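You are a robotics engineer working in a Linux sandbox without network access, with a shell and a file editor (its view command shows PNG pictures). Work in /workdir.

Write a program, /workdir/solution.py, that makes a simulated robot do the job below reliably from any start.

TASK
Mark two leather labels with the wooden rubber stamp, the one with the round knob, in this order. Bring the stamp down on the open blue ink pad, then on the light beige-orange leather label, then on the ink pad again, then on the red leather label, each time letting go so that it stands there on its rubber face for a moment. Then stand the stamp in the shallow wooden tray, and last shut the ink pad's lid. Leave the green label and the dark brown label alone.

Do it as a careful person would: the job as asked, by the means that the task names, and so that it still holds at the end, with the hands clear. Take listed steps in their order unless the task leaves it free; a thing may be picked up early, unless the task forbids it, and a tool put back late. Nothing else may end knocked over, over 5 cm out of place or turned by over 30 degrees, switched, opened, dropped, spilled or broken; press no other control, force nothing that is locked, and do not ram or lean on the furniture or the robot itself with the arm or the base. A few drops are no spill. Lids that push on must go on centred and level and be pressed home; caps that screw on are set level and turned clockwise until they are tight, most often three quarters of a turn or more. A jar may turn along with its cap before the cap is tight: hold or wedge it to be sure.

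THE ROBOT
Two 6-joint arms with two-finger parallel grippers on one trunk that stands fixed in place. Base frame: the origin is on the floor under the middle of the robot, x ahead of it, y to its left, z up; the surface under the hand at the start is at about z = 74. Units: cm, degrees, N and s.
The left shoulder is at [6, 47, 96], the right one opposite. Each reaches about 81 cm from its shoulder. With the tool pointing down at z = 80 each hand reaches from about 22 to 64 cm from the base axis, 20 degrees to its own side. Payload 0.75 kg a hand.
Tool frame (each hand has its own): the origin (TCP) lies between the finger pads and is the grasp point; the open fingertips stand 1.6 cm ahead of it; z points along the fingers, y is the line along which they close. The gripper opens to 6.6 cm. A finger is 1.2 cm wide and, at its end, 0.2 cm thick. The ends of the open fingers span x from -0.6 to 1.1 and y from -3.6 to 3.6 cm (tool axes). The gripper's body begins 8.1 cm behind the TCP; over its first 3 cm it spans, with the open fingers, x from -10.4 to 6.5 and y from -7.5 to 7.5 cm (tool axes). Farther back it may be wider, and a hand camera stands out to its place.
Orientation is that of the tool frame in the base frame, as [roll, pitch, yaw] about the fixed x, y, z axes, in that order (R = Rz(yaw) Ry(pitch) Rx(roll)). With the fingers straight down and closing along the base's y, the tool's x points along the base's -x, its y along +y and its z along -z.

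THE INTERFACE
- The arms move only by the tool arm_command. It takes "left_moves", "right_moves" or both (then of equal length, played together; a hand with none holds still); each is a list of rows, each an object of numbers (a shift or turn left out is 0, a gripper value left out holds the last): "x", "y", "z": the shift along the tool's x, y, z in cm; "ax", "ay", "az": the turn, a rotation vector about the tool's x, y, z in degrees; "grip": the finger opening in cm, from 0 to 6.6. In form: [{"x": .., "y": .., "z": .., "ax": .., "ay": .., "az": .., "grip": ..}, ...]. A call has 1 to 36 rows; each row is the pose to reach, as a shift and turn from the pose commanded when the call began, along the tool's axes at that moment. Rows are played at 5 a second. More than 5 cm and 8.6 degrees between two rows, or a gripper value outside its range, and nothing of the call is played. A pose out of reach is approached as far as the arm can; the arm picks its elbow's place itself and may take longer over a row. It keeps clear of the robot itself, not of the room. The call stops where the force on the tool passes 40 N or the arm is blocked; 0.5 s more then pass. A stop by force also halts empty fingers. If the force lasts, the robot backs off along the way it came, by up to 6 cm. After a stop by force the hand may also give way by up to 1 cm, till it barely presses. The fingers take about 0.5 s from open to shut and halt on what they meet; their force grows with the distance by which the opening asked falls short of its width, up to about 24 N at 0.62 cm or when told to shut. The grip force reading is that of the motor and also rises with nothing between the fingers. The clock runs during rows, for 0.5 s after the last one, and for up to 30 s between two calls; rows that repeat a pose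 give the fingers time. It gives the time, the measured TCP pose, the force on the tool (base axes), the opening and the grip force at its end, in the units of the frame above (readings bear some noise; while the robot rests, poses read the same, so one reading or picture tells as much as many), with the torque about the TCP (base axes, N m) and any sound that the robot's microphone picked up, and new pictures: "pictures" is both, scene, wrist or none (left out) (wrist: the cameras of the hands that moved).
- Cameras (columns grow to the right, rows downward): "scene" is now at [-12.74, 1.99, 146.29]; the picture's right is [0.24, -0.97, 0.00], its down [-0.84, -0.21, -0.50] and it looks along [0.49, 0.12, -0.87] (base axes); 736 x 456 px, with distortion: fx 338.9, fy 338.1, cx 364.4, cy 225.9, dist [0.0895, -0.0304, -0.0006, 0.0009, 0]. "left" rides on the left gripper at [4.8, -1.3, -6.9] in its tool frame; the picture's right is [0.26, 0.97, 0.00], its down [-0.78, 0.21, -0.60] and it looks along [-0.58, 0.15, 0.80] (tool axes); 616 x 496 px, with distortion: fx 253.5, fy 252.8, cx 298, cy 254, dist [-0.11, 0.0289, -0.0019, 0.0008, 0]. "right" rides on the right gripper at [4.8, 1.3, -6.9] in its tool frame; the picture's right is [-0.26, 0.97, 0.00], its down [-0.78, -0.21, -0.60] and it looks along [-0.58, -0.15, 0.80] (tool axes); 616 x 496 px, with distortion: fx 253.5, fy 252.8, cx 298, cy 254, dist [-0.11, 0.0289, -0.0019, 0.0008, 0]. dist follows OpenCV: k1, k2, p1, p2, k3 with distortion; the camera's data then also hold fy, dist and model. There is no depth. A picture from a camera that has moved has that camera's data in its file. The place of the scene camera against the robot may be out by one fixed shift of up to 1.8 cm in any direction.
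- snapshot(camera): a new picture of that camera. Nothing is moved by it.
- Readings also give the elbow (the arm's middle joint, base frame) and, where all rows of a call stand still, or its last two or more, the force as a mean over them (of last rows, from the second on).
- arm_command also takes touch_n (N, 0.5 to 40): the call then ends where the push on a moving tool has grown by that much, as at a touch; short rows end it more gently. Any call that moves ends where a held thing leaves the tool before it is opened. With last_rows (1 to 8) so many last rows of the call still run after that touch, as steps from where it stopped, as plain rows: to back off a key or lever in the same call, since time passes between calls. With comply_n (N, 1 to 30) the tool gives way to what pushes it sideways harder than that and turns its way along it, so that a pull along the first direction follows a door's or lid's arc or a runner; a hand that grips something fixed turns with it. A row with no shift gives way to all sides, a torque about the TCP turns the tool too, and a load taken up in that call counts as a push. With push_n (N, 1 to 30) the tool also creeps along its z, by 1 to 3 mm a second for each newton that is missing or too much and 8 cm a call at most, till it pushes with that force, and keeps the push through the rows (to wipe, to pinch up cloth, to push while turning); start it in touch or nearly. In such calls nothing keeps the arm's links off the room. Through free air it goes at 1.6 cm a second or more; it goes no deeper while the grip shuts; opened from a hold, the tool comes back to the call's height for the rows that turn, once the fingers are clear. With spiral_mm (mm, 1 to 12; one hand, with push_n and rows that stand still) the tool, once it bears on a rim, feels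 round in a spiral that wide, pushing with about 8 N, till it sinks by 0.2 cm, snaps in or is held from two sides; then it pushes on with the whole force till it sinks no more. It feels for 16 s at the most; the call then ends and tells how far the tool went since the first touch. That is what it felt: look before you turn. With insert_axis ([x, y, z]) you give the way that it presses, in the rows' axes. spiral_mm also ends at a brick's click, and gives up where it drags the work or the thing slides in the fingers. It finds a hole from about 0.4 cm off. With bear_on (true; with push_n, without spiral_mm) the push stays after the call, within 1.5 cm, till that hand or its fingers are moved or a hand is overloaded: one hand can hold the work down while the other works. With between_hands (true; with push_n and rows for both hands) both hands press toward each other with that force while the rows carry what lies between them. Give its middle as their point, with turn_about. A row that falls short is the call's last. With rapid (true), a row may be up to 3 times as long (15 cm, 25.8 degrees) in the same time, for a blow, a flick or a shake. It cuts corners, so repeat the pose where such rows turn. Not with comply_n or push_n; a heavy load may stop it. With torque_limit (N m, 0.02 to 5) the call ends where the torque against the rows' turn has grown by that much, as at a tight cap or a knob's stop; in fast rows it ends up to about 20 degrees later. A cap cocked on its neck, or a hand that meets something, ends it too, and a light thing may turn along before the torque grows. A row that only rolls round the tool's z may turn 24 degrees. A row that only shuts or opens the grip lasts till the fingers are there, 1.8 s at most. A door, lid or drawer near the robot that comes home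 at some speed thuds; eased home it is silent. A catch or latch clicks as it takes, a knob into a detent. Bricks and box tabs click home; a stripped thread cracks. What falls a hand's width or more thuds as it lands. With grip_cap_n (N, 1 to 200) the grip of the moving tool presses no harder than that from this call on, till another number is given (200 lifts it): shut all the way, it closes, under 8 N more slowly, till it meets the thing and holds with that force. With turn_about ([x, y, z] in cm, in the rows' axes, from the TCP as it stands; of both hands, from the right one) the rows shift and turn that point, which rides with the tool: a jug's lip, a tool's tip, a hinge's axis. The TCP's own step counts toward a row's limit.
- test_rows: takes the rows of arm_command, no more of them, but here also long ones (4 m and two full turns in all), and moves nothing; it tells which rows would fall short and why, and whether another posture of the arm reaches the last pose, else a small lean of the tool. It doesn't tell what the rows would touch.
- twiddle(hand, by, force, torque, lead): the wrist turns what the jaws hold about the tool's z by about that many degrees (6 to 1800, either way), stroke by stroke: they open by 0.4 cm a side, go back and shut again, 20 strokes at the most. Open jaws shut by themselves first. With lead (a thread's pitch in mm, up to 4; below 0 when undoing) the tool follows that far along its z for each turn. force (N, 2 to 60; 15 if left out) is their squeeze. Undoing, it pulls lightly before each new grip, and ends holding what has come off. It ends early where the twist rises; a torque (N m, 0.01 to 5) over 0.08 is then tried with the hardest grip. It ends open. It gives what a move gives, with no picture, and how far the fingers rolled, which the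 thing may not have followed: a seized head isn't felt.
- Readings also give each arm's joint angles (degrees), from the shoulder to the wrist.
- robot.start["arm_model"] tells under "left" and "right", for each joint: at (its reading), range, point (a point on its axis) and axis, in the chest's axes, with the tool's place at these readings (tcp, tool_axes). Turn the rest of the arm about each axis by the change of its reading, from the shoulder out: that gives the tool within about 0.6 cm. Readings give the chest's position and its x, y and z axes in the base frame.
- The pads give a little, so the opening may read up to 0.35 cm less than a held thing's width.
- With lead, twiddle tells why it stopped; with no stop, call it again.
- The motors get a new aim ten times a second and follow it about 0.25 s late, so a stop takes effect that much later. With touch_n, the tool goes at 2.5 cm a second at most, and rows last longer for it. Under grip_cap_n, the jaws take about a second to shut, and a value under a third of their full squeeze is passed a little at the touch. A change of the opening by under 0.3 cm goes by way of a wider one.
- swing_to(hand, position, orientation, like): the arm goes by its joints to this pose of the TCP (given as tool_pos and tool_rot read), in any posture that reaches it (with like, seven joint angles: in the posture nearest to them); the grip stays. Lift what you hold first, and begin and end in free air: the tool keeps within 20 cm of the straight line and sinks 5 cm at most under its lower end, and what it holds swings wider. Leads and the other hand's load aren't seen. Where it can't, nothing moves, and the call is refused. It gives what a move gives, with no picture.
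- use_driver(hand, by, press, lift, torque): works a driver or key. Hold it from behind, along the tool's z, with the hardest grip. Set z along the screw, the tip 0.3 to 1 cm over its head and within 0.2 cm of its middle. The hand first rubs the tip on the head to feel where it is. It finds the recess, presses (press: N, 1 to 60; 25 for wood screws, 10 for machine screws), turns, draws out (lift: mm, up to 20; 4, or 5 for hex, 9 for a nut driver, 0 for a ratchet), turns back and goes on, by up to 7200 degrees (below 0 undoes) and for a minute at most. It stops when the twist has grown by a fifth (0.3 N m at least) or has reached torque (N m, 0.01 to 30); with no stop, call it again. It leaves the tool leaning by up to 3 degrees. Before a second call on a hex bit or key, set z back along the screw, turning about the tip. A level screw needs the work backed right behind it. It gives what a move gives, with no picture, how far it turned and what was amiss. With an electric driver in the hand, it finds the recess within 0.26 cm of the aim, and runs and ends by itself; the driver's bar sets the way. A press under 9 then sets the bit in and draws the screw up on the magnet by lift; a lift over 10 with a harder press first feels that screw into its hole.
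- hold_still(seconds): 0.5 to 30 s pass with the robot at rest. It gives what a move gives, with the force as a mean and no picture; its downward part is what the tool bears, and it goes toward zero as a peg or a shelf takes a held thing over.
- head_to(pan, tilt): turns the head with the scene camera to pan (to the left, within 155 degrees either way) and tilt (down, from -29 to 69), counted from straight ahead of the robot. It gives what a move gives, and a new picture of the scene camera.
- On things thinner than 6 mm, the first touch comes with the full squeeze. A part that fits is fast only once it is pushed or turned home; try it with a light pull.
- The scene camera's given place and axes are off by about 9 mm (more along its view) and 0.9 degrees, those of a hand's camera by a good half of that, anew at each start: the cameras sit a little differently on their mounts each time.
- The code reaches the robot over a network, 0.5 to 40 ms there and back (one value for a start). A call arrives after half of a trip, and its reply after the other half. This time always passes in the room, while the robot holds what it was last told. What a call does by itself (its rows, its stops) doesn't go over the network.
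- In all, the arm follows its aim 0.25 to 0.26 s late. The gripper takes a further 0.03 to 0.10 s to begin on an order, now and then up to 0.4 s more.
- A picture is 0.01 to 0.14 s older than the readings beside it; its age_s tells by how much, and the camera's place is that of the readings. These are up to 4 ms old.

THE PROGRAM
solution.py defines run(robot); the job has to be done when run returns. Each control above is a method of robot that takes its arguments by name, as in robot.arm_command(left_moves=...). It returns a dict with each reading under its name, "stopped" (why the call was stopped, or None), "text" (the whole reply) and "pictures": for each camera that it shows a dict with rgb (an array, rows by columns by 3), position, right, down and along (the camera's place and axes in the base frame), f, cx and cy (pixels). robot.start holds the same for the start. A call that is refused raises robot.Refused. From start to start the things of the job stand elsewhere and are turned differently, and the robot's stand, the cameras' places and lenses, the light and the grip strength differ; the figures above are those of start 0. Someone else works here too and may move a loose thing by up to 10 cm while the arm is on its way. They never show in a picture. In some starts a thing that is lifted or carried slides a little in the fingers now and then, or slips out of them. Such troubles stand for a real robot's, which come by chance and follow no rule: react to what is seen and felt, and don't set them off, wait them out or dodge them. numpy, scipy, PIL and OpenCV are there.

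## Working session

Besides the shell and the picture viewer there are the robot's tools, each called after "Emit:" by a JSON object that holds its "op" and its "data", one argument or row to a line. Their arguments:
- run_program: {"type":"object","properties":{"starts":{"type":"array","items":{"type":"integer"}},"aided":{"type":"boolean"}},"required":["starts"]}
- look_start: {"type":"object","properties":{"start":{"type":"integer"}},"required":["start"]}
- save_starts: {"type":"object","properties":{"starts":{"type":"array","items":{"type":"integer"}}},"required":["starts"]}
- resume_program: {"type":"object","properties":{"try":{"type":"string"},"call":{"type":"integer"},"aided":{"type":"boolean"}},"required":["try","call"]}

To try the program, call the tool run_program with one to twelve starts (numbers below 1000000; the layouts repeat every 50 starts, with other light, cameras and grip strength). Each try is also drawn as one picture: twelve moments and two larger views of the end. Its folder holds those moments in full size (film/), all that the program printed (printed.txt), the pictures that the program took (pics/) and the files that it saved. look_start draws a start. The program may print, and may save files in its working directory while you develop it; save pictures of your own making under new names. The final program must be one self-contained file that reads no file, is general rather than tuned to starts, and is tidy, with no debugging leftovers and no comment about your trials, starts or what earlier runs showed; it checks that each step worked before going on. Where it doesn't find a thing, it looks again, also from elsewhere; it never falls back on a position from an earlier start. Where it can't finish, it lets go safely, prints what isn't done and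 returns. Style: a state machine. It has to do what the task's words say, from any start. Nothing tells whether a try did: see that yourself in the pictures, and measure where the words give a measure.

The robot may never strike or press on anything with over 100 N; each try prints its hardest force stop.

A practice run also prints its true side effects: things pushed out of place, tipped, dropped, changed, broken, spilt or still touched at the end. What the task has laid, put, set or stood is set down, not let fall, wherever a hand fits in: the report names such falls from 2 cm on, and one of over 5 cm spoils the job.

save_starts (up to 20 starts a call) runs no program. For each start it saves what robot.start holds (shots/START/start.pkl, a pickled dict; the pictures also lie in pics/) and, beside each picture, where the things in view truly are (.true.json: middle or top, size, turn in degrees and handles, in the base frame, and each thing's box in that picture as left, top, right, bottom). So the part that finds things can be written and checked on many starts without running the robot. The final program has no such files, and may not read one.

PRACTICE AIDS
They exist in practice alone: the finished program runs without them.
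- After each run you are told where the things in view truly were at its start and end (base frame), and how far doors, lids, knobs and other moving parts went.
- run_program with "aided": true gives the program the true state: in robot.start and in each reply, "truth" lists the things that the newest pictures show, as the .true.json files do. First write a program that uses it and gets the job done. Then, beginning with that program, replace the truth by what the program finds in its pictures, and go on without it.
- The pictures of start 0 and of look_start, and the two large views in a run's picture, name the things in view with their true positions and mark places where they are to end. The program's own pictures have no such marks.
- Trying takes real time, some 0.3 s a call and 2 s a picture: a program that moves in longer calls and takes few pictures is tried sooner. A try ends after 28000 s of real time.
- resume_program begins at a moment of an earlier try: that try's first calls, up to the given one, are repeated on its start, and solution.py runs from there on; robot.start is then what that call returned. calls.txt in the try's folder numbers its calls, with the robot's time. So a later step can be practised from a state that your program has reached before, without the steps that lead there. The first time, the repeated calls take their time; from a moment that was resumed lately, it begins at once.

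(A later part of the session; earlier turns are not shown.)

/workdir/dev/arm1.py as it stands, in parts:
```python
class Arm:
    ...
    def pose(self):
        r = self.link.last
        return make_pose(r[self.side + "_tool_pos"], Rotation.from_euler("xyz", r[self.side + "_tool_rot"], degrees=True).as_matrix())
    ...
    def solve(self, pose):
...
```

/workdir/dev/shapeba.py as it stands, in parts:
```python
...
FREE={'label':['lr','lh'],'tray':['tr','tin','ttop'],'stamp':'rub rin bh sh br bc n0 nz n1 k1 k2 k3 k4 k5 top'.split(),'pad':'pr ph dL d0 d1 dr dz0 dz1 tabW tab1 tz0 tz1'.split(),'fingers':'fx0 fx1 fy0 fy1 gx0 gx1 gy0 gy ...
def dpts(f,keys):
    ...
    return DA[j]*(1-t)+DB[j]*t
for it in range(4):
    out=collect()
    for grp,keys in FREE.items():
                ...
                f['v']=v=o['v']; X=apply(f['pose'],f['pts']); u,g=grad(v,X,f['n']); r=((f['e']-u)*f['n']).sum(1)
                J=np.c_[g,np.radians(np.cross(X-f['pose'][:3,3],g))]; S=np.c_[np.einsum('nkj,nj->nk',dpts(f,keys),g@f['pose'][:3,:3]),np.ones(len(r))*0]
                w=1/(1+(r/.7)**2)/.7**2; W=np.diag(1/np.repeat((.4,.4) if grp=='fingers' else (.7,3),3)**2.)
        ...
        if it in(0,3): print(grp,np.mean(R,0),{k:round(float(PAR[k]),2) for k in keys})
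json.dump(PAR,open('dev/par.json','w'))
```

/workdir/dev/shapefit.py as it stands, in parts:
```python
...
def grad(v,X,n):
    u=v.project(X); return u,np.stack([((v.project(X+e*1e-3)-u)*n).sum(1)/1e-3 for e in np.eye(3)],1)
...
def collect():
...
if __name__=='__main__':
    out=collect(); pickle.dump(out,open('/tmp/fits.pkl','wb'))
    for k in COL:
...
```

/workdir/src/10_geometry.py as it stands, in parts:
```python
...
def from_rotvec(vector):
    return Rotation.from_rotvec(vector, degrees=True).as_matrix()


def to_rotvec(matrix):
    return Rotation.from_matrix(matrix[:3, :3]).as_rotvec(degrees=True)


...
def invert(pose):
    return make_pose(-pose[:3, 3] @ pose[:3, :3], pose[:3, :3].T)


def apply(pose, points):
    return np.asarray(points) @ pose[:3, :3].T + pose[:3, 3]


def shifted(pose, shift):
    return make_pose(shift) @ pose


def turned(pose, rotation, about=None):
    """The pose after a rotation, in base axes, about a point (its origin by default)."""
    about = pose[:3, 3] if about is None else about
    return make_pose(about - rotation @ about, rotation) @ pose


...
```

View /workdir/view/a.png

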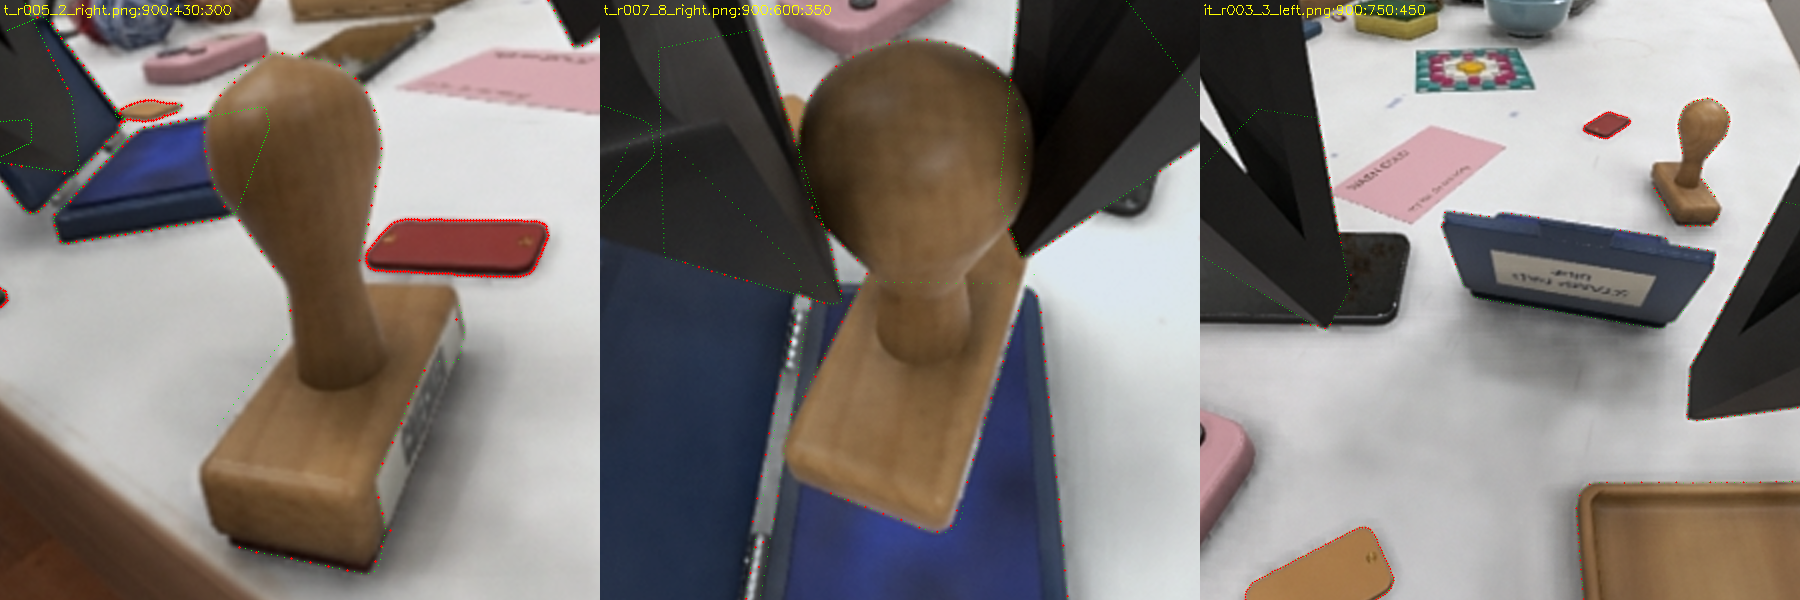

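```bash
cd /workdir; cat > dev/jointba.py <<'E'
exec(open('/workdir/dev/shapeba.py').read().split("for it in range(4):\n    out=collect")[0])
FREE['stamp']+=['bL','bW']; FREE['tray']+=['tL','tW']; FREE['label']+=['lL','lW'];FREE['pad']+=['pL','pW']
KEYS=[k for g in FREE if g!='fingers' for k in FREE[g]]; bias=np.zeros(2)
for it in range(6):
    out=collect(); H=np.diag([1/.01**2]*len(KEYS)+[1,1]); b=np.zeros(len(H)); RES={}
    for o in out:
        F=[f for f in o['F'] if f['name']!='fingers' and np.abs(f['r']).mean()<.8]; v=o['v']; o['cam']=None
        if len(F)<3: continue
        D=[]
        for f in F:
            f['v']=v; keys=FREE[f['name'] if f['name'] in FREE else 'label']; D.append((keys,dpts(f,keys)))
        sig=np.r_[[2]*3,[5]*3,np.concatenate([[.04,.04,.03,.6,.6,.4] if f['name']=='stamp' else [.035,.035,.01,.01,.01,.35] for f in F])]; W=np.diag(1/sig**2); x=np.zeros(len(sig))
        for k in range(8):
            v.pose=shifted(turned(v.given_pose,from_rotvec(x[3:6])),x[:3]); J=[];R=[];S=[]
            for i,f in enumerate(F):
                y=x[6+6*i:12+6*i]; T=shifted(turned(f['true'],from_rotvec(y[3:])),y[:3]); X=apply(T,f['pts']); u,g=grad(v,X,f['n']); r=((f['e']-u)*f['n']).sum(1)-bias[int(o['c']=='scene')]
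                j=np.zeros((len(r),len(x))); j[:,:6]=-np.c_[g,np.radians(np.cross(X-v.pose[:3,3],g))]; j[:,6+6*i:12+6*i]=np.c_[g,np.radians(np.cross(X-T[:3,3],g))]
                s=np.zeros((len(r),len(H))); s[:,[KEYS.index(a) for a in D[i][0]]]=np.einsum('nkj,nj->nk',D[i][1],g@T[:3,:3]); s[:,-2+int(o['c']=='scene')]=1
                J.append(j);R.append(r);S.append(s)
            Rl=R; J,R,S=map(np.concatenate,(J,R,S)); c=max(.5,16/2**k); w=1/(1+(R/c)**2)/.7**2
            Hi=np.linalg.inv(J.T@(J*w[:,None])+W); gr=J.T@(w*R)-W@x; x+=Hi@gr
        o['cam']=v.pose; o['sd']=np.sqrt(np.diag(Hi)[:6]); v.pose=v.given_pose; o['res']=np.abs(R).mean()
        for f,r in zip(F,Rl): RES.setdefault(f['name'],[]).append((np.abs(r).mean(),np.median(r)))
        C=S.T@(J*w[:,None]); wt=1 if o['tag'][0]=='s' else .3; H+=wt*(S.T@(S*w[:,None])-C@Hi@C.T); b+=wt*(S.T@(w*R)-C@Hi@gr)
    d=np.linalg.solve(H,b); bias+=d[-2:]
    for k,e in zip(KEYS,d): PAR[k]+=e
print(bias,{k:round(float(PAR[k]),2) for k in KEYS},{k:(np.mean(r,0),np.std(r,0)[1].round(2)) for k,r in RES.items()})
json.dump(PAR,open('dev/par.json','w')); pickle.dump(out,open('/tmp/fits.pkl','wb'))
for o in out:
    f=[f for f in o['F'] if f['name']=='fingers']
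    if o['cam'] is None or not f or o['res']>.6: continue
    if o['tag'][0]=='s' and int(o['tag'][1:])>9: continue
    T=o['cam']@invert(o['v'].given_pose)@f[0]['pose']; E=invert(o['tool'])@T; M=invert(o['tool'])@f[0]['pose']
    print(o['tag'],o['c'][0],'base',T[:3,3]-o['tool'][:3,3],to_rotvec(T@invert(o['tool'])).round(1),'tool',to_rotvec(E).round(1),'mount',M[:3,3],np.delete(o['q'],2).round().astype(int))
E
time python3 dev/jointba.py | sed 's/  */ /g'
```

```text
[-0.11 -0.11] {'lr': 0.51, 'lh': 0.27, 'lL': 4.81, 'lW': 2.61, 'tr': 0.85, 'tin': 0.2, 'ttop': 0.16, 'tL': 15.05, 'tW': 10.06, 'rub': 0.5, 'rin': 0.21, 'bh': 1.89, 'sh': 1.44, 'br': 0.36, 'bc': 0.33, 'n0': 0.85, 'nz': 3.51, 'n1': 0.68, 'k1': 1.18, 'k2': 1.54, 'k3': 1.57, 'k4': 1.44, 'k5': 0.94, 'top': 7.82, 'bL': 6.2, 'bW': 3.05, 'pr': 0.6, 'ph': 0.95, 'dL': 10.92, 'd0': 0.35, 'd1': 7.34, 'dr': 0.47, 'dz0': -0.02, 'dz1': 0.49, 'tabW': 2.74, 'tab1': 8.34, 'tz0': 0.32, 'tz1': 0.5, 'pL': 10.98, 'pW': 7.2} {'stamp': (array([ 0.32, -0. ]), np.float64(0.11)), 'pad': (array([ 0.22, -0. ]), np.float64(0.05)), 'tray': (array([ 0.28, -0.04]), np.float64(0.1)), 'beige': (array([0.18, 0.11]), np.float64(0.29)), 'red': (array([ 0.12, -0.04]), np.float64(0.07)), 'green': (array([ 0.11, -0.01]), np.float64(0.06)), 'brown': (array([ 0.12, -0.03]), np.float64(0.07))}
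s0 r base [-0.25 -0.02 0.28] [ 0.1 -0.1 0.5] tool [-0.1 -0.1 -0.5] mount [-0.09 0.26 0.1 ] [55 33 59 0 89 55]
s0 l base [-0.15 -0.37 0.04] [-1.3 -1.3 1.1] tool [ 1.3 -1.3 -1.1] mount [ 0.05 -0.14 -0.62] [40 4 94 0 83 40]
s1 r base [ 0. -0.23 0.2 ] [-0.8 0.5 -0.3] tool [0.8 0.5 0.3] mount [ 0.13 -0.33 0.07] [50 9 80 0 92 50]
s1 l base [-1.42 -0.1 -0.26] [-1.7 -4.5 0.4] tool [ 1.7 -4.5 -0.4] mount [ 0.31 0.19 -0.27] [42 17 88 0 76 42]
s2 r base [ 0.14 -0.29 0.28] [-0.9 1.3 -2.1] tool [0.9 1.3 2.1] mount [ 0.48 0.15 -1.13] [53 24 73 0 84 53]
s2 l base [-0.18 -0.11 0.1 ] [-0.8 0.2 2.9] tool [ 0.8 0.3 -2.9] mount [ 0.17 -0.62 -0.38] [40 7 85 0 88 40]
s3 r base [ 0.39 -0.4 -0.12] [-2. 0.3 1.2] tool [ 2. 0.3 -1.2] mount [ 0.24 -0.52 -0.52] [58 47 36 0 98 58]
s3 l base [-0.1 -0.32 0.06] [ 0.1 -1.8 1.6] tool [-0.1 -1.8 -1.6] mount [ 0.12 -0.22 -0.08] [31 2 92 0 87 30]
s4 r base [0.07 0.12 0.03] [-1.1 -1.3 -0.7] tool [ 1. -1.3 0.7] mount [-0.31 0.05 1.24] [53 22 68 0 90 53]
s4 l base [-0.24 -0.35 0.18] [-1.3 -0.4 0.7] tool [ 1.3 -0.4 -0.6] mount [-0.06 0.35 0.58] [43 19 84 0 78 43]
s5 r base [-0.23 0.32 0.01] [-0. -0.4 -3. ] tool [ 0. -0.4 3. ] mount [0.03 0.11 0.18] [52 18 70 0 92 52]
s5 l base [0.36 0.43 0.14] [ 2.6 4.1 -4.5] tool [-2.6 4.1 4.5] mount [ 0.48 0.03 -0.85] [37 15 90 0 76 36]
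s6 r base [ 0.12 -0.8 0.24] [-1. 3.3 -1.8] tool [1. 3.3 1.8] mount [-0.01 -0.12 -0.51] [54 25 64 0 92 54]
s6 l base [0.15 0.17 0.06] [ 3.8 -0.5 -3.1] tool [-3.8 -0.5 3. ] mount [ 0.01 -0.56 -0.13] [23 16 81 0 84 23]
s7 r base [-0.17 0.3 0.5 ] [1.8 1.2 0.6] tool [-1.8 1.2 -0.6] mount [-0.31 -0.4 0.57] [55 32 58 0 91 55]
s7 l base [-0.05 0.16 0.16] [0.7 1.3 2. ] tool [-0.7 1.3 -2. ] mount [ 0.79 -0.19 -0.8 ] [ 21 -5 111 0 75 21]
s8 l base [-0.27 0.41 0.19] [-1.3 4.1 -1.5] tool [1.3 4.1 1.5] mount [-0.13 -0.19 -0.61] [28 8 98 0 75 28]
s9 r base [-0.4 0.88 -0.02] [ 1.2 -2.4 1.1] tool [-1.2 -2.4 -1.1] mount [0.06 0.05 0.18] [53 21 70 0 90 53]
s9 l base [ 0.48 0.55 -0.06] [ 5.2 -2.8 -3.3] tool [-5.2 -2.9 3.2] mount [-0.23 0.07 0.77] [50 9 82 0 90 50]
r003_2 l base [-0.14 -0.23 0.09] [-1.2 -1. 1.1] tool [ 0.1 -1.6 -1.1] mount [ 0.07 -0.1 -0.64] [ 42 14 101 0 64 -3]
r003_3 l base [-0.15 -0.05 0.01] [-0.4 -1.6 1.8] tool [-1.9 -0.4 -1.5] mount [ 0.13 -0.08 -0.6 ] [ 25 26 88 10 62 -69]
r003_4 l base [-0.67 -0.6 0.02] [-2. -0.6 0.4] tool [ 1.8 -0.6 -1. ] mount [ 0.1 -0.15 -0.61] [ 59 29 94 -23 48 73]
r003_6 r base [-0.19 -0.1 0.3 ] [0.2 0.1 0.3] tool [-0.3 -0.1 -0.2] mount [-0.04 0.21 0.1 ] [50 33 67 0 69 1]
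r003_7 r base [-0.23 -0.13 0.32] [ 0.3 -0. 0.2] tool [-0.2 -0.3 -0.2] mount [-0.01 0.2 0.08] [50 39 68 0 62 1]
r003_8 r base [-0.23 -0.1 0.28] [0.4 0. 0.3] tool [-0.3 -0.3 -0.2] mount [-0.04 0.23 0.07] [50 46 68 0 56 1]
r003_10 r base [-0.44 -0.29 0.6 ] [ 0.6 -0.5 0.2] tool [-0. -0.8 -0.2] mount [ 0.19 0.25 -0.31] [50 46 68 0 56 0]
r003_12 r base [-0.45 -0.28 0.54] [ 0.7 -0.8 0.2] tool [ 0.1 -1. -0.2] mount [ 0.14 0.26 -0.33] [50 45 65 0 62 0]
r003_14 r base [-0.47 -0.32 0.59] [ 0.8 -0.7 0.3] tool [-0. -1. -0.3] mount [ 0.14 0.22 -0.31] [50 42 61 0 69 0]
r003_15 l base [-0.21 -0.02 0.18] [-0.7 -1.3 1.6] tool [-1.4 -1.3 -1. ] mount [ 0.16 -0.09 -0.6 ] [ 50 20 122 26 11 -34]
r003_16 r base [-0.44 -0.32 0.62] [ 0.7 -0.5 0.3] tool [-0.1 -0.9 -0.3] mount [ 0.18 0.26 -0.32] [50 42 61 0 70 0]
r003_17 l base [-0.21 -0.01 0.19] [-0.7 -1.2 1.6] tool [-1.4 -1.3 -1.1] mount [ 0.14 -0.09 -0.62] [ 50 20 122 27 11 -36]
r003_18 r base [-0.24 -0.09 0.23] [ 0.3 -0.1 0.3] tool [-0.2 -0.3 -0.2] mount [-0.02 0.23 0.12] [50 42 61 0 70 0]
r003_19 r base [-0.2 -0.1 0.24] [ 0.3 -0.1 0.3] tool [-0.2 -0.3 -0.3] mount [-0.06 0.18 0.13] [50 42 58 0 73 0]
r003_20 r base [-0.03 -0.25 0.18] [0.7 0.6 0.6] tool [-0.8 -0.6 -0.4] mount [0.02 0.21 0.16] [ 47 51 42 5 78 -34]
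r003_22 r base [-0.09 -0.46 0.56] [0.9 0.4 0.4] tool [-0.6 -0.8 -0.3] mount [ 0.21 0.26 -0.26] [ 47 52 41 6 78 -34]
r005_2 r base [ 0.07 -0.41 -0.31] [-0.6 0.9 -0.4] tool [0.1 1. 0.6] mount [ 0.05 -0.19 -0.01] [ 54 5 162 0 -38 0]
r005_3 r base [ 0.03 -0.44 -0.28] [-0.4 0.7 -0.3] tool [0. 0.8 0.4] mount [ 0. -0.19 -0. ] [ 54 6 161 0 -39 0]
r007_2 r base [ 0.02 -0.39 -0.12] [-0.5 0.8 -0.2] tool [-0.2 0.9 0.4] mount [ 0.09 -0.18 0.01] [ 54 3 140 -2 6 2]
r007_3 r base [-0.04 -0.4 0.11] [-0.5 0.5 -0.3] tool [-0.1 0.7 0.3] mount [ 0.09 -0.18 0.02] [ 54 9 126 0 35 0]
r007_4 r base [ 0.01 -0.45 0.15] [-0.6 0.9 -0.3] tool [-0.3 1. 0.4] mount [ 0.11 -0.19 -0.01] [ 54 15 127 0 28 1]
r007_16 r base [-0.15 -0.66 0.43] [-0.4 0.8 -0.3] tool [-0.4 0.8 0.4] mount [ 0.3 -0.09 -0.4 ] [58 42 75 0 52 0]
r007_18 r base [ 0.04 -0.44 0.07] [-0.5 0.7 -0.2] tool [-0.3 0.8 0.3] mount [ 0.13 -0.17 -0.02] [58 42 75 0 52 0]
r007_19 r base [ 0.06 -0.46 0.08] [-0.4 0.8 -0.3] tool [-0.4 0.8 0.4] mount [ 0.14 -0.17 -0.01] [58 37 70 0 63 0]
r007_21 l base [-0.35 -0.4 0.32] [-1.6 -0.7 1. ] tool [ 0. -1.8 -1. ] mount [ 0.28 0.16 -0.26] [58 39 64 0 67 0]
r007_26 l base [-0.49 -0.24 0.71] [-1.6 -0.8 1.1] tool [-0. -1.8 -1.1] mount [ 0.45 0.09 -0.74] [58 38 62 0 71 0]
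r007_27 l base [-0.48 -0.24 0.63] [-1.5 -1.1 1.1] tool [ 0.1 -1.8 -1.1] mount [ 0.48 0.08 -0.72] [44 25 83 0 62 0]
r007_28 l base [-0.17 0.09 0.59] [-1. -1.2 1.3] tool [-1.5 -1. -1. ] mount [ 0.46 0.11 -0.72] [ 41 28 79 9 67 -52]
r007_29 l base [ 0.1 -0.07 0.39] [-0.8 -1.3 1.3] tool [-1.7 0.2 -1. ] mount [ 0.46 0.15 -0.69] [ 40 32 71 10 76 -92]
r007_30 l base [-0.57 -0.56 0.62] [-1.4 -1.1 1. ] tool [ 1. -1.3 -1.2] mount [ 0.53 0.08 -0.72] [46 28 79 -6 67 36]
r007_31 l base [-0.57 -0.67 0.57] [-1.4 -0.9 0.9] tool [ 1.2 -0.9 -1.2] mount [ 0.52 0.08 -0.77] [47 28 79 -8 67 50]
r007_32 l base [-0.57 -0.29 0.73] [-1.4 -1.1 1. ] tool [ 0. -1.8 -1. ] mount [ 0.48 0.03 -0.73] [44 30 87 0 53 0]
r007_46 l base [-0.48 -0.24 0.72] [-0.5 -1.9 0.8] tool [-0.4 -1.9 -0.8] mount [ 0.51 0.08 -0.76] [ 20 5 128 1 37 -1]
r007_56 l base [-0.16 -0.25 0.3 ] [-0.4 -1.5 1. ] tool [-0.3 -1.6 -0.9] mount [ 0.29 0.16 -0.24] [ 20 1 126 0 42 0]
r007_67 r base [-0.03 -0.47 0.03] [-0.6 0.8 -0.1] tool [-0.3 1. 0.2] mount [ 0.11 -0.17 -0.02] [ 53 5 122 0 32 0]
r007_71 r base [-0.05 -0.48 0.03] [-0.5 0.8 -0.2] tool [-0.2 0.9 0.3] mount [ 0.1 -0.17 -0.03] [ 53 5 122 0 32 0]
r007_75 r base [-0.04 -0.48 0.05] [-0.5 0.8 -0.3] tool [-0.2 0.9 0.4] mount [ 0.11 -0.16 -0.05] [ 53 5 122 0 32 0]
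r007_77 r base [-0.09 -0.47 0.06] [-0.5 0.7 -0.2] tool [-0.1 0.8 0.3] mount [ 0.11 -0.15 -0.05] [ 53 5 122 0 32 0]
real	2m19.775s
user	2m23.604s
sys	0m6.895s
```

```bash
cd /workdir && ls -la . src dev runs && cat src/10_geometry.py src/20_shapes.py src/30_view.py
```

```text
.:
total 84
drwxr-xr-x  9 agent agent  4096 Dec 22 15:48 .
drwxr-xr-x 22 root  root   4096 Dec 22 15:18 ..
-rw-r--r--  1 agent agent  1688 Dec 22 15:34 camerr.py
-rw-r--r--  1 agent agent  1443 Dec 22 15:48 colstat.py
-rw-r--r--  1 agent agent  1614 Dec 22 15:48 colstat2.py
-rw-r--r--  1 agent agent   407 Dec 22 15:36 crop.py
drwxr-xr-x  2 agent agent  4096 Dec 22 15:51 dev
-rw-r--r--  1 agent agent   419 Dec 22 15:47 lp.py
-rw-r--r--  1 agent agent   791 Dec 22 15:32 mont.py
drwxr-xr-x  2 agent agent  4096 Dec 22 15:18 pics
-rw-r--r--  1 agent agent  1583 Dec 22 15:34 plan.py
drwxr-xr-x  7 agent agent  4096 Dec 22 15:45 runs
drwxr-xr-x 40 agent agent  4096 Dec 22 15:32 shots
-rw-r--r--  1 agent agent 10340 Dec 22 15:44 solution.py
drwxr-xr-x  2 agent agent  4096 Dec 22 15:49 src
drwxr-xr-x  3 agent agent  4096 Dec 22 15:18 start0
-rw-r--r--  1 agent agent  1029 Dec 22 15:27 tools_summary.py
-rw-r--r--  1 agent agent  1168 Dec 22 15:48 truth.py
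drwxr-xr-x  2 agent agent  4096 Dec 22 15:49 view

dev:
total 48
drwxr-xr-x 2 agent agent 4096 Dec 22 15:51 .
drwxr-xr-x 9 agent agent 4096 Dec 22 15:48 ..
-rw-r--r-- 1 agent agent 5022 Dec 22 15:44 arm1.py
-rw-r--r-- 1 agent agent 1766 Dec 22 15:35 base0.py
-rw-r--r-- 1 agent agent 2839 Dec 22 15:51 jointba.py
-rw-r--r-- 1 agent agent 1258 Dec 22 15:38 kin0.py
-rw-r--r-- 1 agent agent 1307 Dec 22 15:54 par.json
-rw-r--r-- 1 agent agent 2272 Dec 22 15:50 shapeba.py
-rw-r--r-- 1 agent agent 4417 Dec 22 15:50 shapefit.py
-rw-r--r-- 1 agent agent 1535 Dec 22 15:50 shapes_par.py

runs:
total 28
drwxr-xr-x 7 agent agent 4096 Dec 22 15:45 .
drwxr-xr-x 9 agent agent 4096 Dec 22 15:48 ..
drwxr-xr-x 4 agent agent 4096 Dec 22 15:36 003_start0
drwxr-xr-x 4 agent agent 4096 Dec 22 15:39 004_start1
drwxr-xr-x 4 agent agent 4096 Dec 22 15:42 005_start1
drwxr-xr-x 4 agent agent 4096 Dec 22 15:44 006_start1
drwxr-xr-x 4 agent agent 4096 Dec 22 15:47 007_start1

src:
total 24
drwxr-xr-x 2 agent agent 4096 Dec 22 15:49 .
drwxr-xr-x 9 agent agent 4096 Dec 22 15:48 ..
-rw-r--r-- 1 agent agent 2382 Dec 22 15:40 10_geometry.py
-rw-r--r-- 1 agent agent 1055 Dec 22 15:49 20_shapes.py
-rw-r--r-- 1 agent agent 6780 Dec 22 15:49 30_view.py
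import cv2
import numpy as np
from scipy.spatial.transform import Rotation


# ---------------------------------------------------------------------------
# Geometry. Lengths are in cm, angles in degrees, poses are 4 x 4 matrices.
# ---------------------------------------------------------------------------

UP = np.array([0.0, 0.0, 1.0])


def rot_x(angle):
    c, s = np.cos(np.radians(angle)), np.sin(np.radians(angle))
    return np.array([[1, 0, 0], [0, c, -s], [0, s, c]])


def rot_y(angle):
    c, s = np.cos(np.radians(angle)), np.sin(np.radians(angle))
    return np.array([[c, 0, s], [0, 1, 0], [-s, 0, c]])


def rot_z(angle):
    c, s = np.cos(np.radians(angle)), np.sin(np.radians(angle))
    return np.array([[c, -s, 0], [s, c, 0], [0, 0, 1]])


def from_rotvec(vector):
    return Rotation.from_rotvec(vector, degrees=True).as_matrix()


def to_rotvec(matrix):
    return Rotation.from_matrix(matrix[:3, :3]).as_rotvec(degrees=True)


def make_pose(position=(0, 0, 0), rotation=None):
    pose = np.eye(4)
    pose[:3, 3] = position
    if rotation is not None:
        pose[:3, :3] = rotation
    return pose


def invert(pose):
    return make_pose(-pose[:3, 3] @ pose[:3, :3], pose[:3, :3].T)


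def apply(pose, points):
    return np.asarray(points) @ pose[:3, :3].T + pose[:3, 3]


def shifted(pose, shift):
    return make_pose(shift) @ pose


def turned(pose, rotation, about=None):
    """The pose after a rotation, in base axes, about a point (its origin by default)."""
    about = pose[:3, 3] if about is None else about
    return make_pose(about - rotation @ about, rotation) @ pose


def blend(first, second, share):
    turn = to_rotvec(second[:3, :3] @ first[:3, :3].T)
    return shifted(turned(first, from_rotvec(turn * share)),
                   (second[:3, 3] - first[:3, 3]) * share)


def norm(vector):
    return float(np.linalg.norm(vector))


def wrap(angle, period=360.0):
    return (angle + period / 2) % period - period / 2


def bearing(vector):
    return float(np.degrees(np.arctan2(vector[1], vector[0])))


def lean(vector):
    """The angle between a vector and the vertical."""
    return float(np.degrees(np.arctan2(np.hypot(vector[0], vector[1]), vector[2])))


def tool_rotation(heading, tilt):
    """Fingers down, tipped by tilt toward heading, with the camera behind them."""
    return rot_z(heading) @ rot_y(180 - tilt)


# ---------------------------------------------------------------------------
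# Shapes. A shape is a list of convex parts, each given by its corner points.
# ---------------------------------------------------------------------------

def slab(length, width, radius, *levels):
    """A box with rounded corners; each level is (height, inset of the outline)."""
    angles = np.radians(np.add.outer([0, 90, 180, 270], [0, 30, 60, 90]).ravel())
    quadrants = np.repeat([[1, 1], [-1, 1], [-1, -1], [1, -1]], 4, axis=0)
    centres = quadrants * [length / 2 - radius, width / 2 - radius]
    spokes = np.c_[np.cos(angles), np.sin(angles)]
    return np.vstack([np.c_[centres + spokes * (radius - inset), np.full(16, height)]
                      for height, inset in levels])


def lathe(*levels):
    """A turned part; each level is (height, radius)."""
    angles = np.radians(np.arange(0, 360, 15))
    return np.vstack([np.c_[radius * np.cos(angles), radius * np.sin(angles), np.full(24, height)]
                      for height, radius in levels])


# ---------------------------------------------------------------------------
# Pictures
# ---------------------------------------------------------------------------

HUES = {"wood": (31.5, 7.0), "brown": (18.5, 5.5), "red": (3.0, 8.0),
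        "green": (110.0, 40.0), "blue": (226.0, 22.0)}


def ramp(value, low, high):
    return np.clip((value - low) / (high - low), 0, 1)


def sample(image, pixels, outside=0.0):
    """The image's values at pixels (rows x columns x 2), interpolated."""
    return cv2.remap(image, pixels.astype(np.float32), None, cv2.INTER_LINEAR,
                     borderMode=cv2.BORDER_CONSTANT, borderValue=outside)


class View:
    """One picture: its lens, its pose, and where it shows which colour."""

    def __init__(self, picture):
        axes = np.array([picture["right"], picture["down"], picture["along"]]).T
        self.given_pose = make_pose(picture["position"], Rotation.from_matrix(axes).as_matrix())
        self.pose = self.given_pose
        self.focal = np.array([picture["f"], picture.get("fy", picture["f"])])
        self.centre = np.array([picture["cx"], picture["cy"]])
        self.distortion = picture.get("dist", np.zeros(5))
        rgb = np.asarray(picture["rgb"], np.float32)
        self.size = np.array(rgb.shape[1::-1])
        self.image = rgb / self._table_white(rgb)
        self.colours = self._colour_maps()

    def _table_white(self, rgb):
        grid = np.mgrid[22:64:1.0, -40:50:1.0, TABLE_Z:TABLE_Z + 1].reshape(3, -1).T
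        pixels = self.project(grid)
        pixels = pixels[self.shows(pixels)]
        values = sample(rgb, pixels[None])[0] if len(pixels) > 200 else rgb[::4, ::4].reshape(-1, 3)
        level = values.min(axis=1)
        bright = values[level >= 0.75 * np.percentile(level, 95)]
        unclipped = bright[bright.max(axis=1) < 252]
        cast = np.median(unclipped if len(unclipped) > 20 else bright, axis=0) + 1
        return (cast / cast.mean() * (np.median(bright) + 1)).astype(np.float32)

    def _colour_maps(self):
        smooth = cv2.GaussianBlur(self.image, (0, 0), 0.7)
        hue, saturation, value = cv2.split(cv2.cvtColor(smooth, cv2.COLOR_RGB2HSV))
        chroma = saturation * value
        maps = {}
        for name, (middle, spread) in HUES.items():
            least = {"green": 0.13, "blue": 0.2, "red": 0.38}.get(name, 0.28)
            maps[name] = (ramp(np.abs(wrap(hue - middle)), 1.2 * spread, 0.8 * spread)
                          * ramp(saturation, least - 0.04, least + 0.04) * ramp(chroma, 0.035, 0.065))
        maps["black"] = ramp(value, 0.44, 0.36) * ramp(chroma, 0.065, 0.035)
        return maps

    def rays(self, points):
        """Where points lie in the picture of an ideal lens of unit focal length."""
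        local = apply(invert(self.pose), points)
        return local[..., :2] / np.maximum(local[..., 2:], 0.05)

    def distort(self, rays):
        k1, k2, p1, p2 = self.distortion[:4]
        x, y = rays[..., 0], rays[..., 1]
        r2 = np.minimum(x * x + y * y, 3.5)
        skew = np.clip(2 * (p1 * y + p2 * x), -0.1, 0.1)
        gain = 1 + k1 * r2 + k2 * r2 * r2 + skew
        return np.stack([x * gain + p2 * r2, y * gain + p1 * r2], -1) * self.focal + self.centre

    def project(self, points):
        return self.distort(self.rays(points))

    def shows(self, pixels, margin=3):
        return np.all((pixels >= margin) & (pixels < self.size - margin), axis=-1)

    def scale(self, point):
        """Pixels per cm at a point."""
        return self.focal[0] / max(apply(invert(self.pose), point)[2], 3.0)

    def outline(self, parts, pose, count=100):
        """About count points along a shape's silhouette, with their outward normals in the picture."""
        hulls = []
        for part in parts:
            rays = self.rays(apply(pose, part))
            order = cv2.convexHull(rays.astype(np.float32), returnPoints=False)[:, 0]
            sides = np.roll(rays[order], -1, axis=0) - rays[order]
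            lengths = np.linalg.norm(sides, axis=1) + 1e-9
            hulls.append((part[order], rays[order], sides[:, ::-1] * [1, -1] / lengths[:, None], lengths))
        spacing = max(sum(hull[3].sum() for hull in hulls) / count, 1.0 / self.focal[0])
        points, tangents = [], []
        for hull in hulls:
            corners, _, _, lengths = hull
            marks = np.interp(np.arange(spacing / 2, lengths.sum(), spacing),
                              np.r_[0, np.cumsum(lengths)], np.arange(len(lengths) + 1))
            side = marks.astype(int)
            along = corners[(side + 1) % len(corners)] - corners[side]
            spots = corners[side] + along * (marks - side)[:, None]
            rays = self.rays(apply(pose, spots))
            free = np.ones(len(spots), bool)
            for other in hulls:
                if other is not hull:
                    beyond = rays @ other[2].T - np.sum(other[1] * other[2], axis=1)
                    free &= beyond.max(axis=1) > 1.5 / self.focal[0]
            points.append(spots[free])
            tangents.append(along[free])
        points, tangents = np.vstack(points), np.vstack(tangents)
        pixels = self.project(apply(pose, points))
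        step = self.project(apply(pose, points + 0.01 * tangents)) - pixels
        normals = step[:, ::-1] * [1, -1] / (np.linalg.norm(step, axis=1, keepdims=True) + 1e-12)
        return points, pixels, normals

    def edges(self, colour, pixels, normals, reach):
        """For each outline point, how far out the edge of the colour lies, and whether there is one."""
        steps = np.arange(-reach - 5, reach + 3.1, 0.5)
        lines = pixels[:, None] + normals[:, None] * steps[:, None]
        shade = sample(self.image, lines)
        own = sample(self.colours[colour], lines)
        blocked = np.maximum(own, sample(self.colours["black"], lines, outside=1.0))
        middle = np.arange(10, len(steps) - 6)
        slope = np.zeros(own.shape)
        slope[:, 1:-1] = np.linalg.norm(shade[:, 2:] - shade[:, :-2], axis=2)
        slope = cv2.GaussianBlur(slope, (5, 1), 1.0)
        inner = np.max([own[:, middle - k] for k in (3, 6, 10)], axis=0)
        outer = 1 - np.mean([blocked[:, middle + k] for k in (4, 6)], axis=0)
        peak = (slope[:, middle] >= slope[:, middle - 1]) & (slope[:, middle] > slope[:, middle + 1])
        quality = slope[:, middle] * peak * (inner > 0.5) * (outer > 0.5)
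        best = np.argmax(quality * (1 - 0.5 * (steps[middle] / reach) ** 2), axis=1)
        rows = np.arange(len(pixels))
        before, top, after = (slope[rows, middle[best] + k] for k in (-1, 0, 1))
        fine = np.clip(0.25 * (after - before) / (2 * top - before - after + 1e-9), -0.5, 0.5)
        return steps[middle[best]] + fine, quality[rows, best] > 0.04
```

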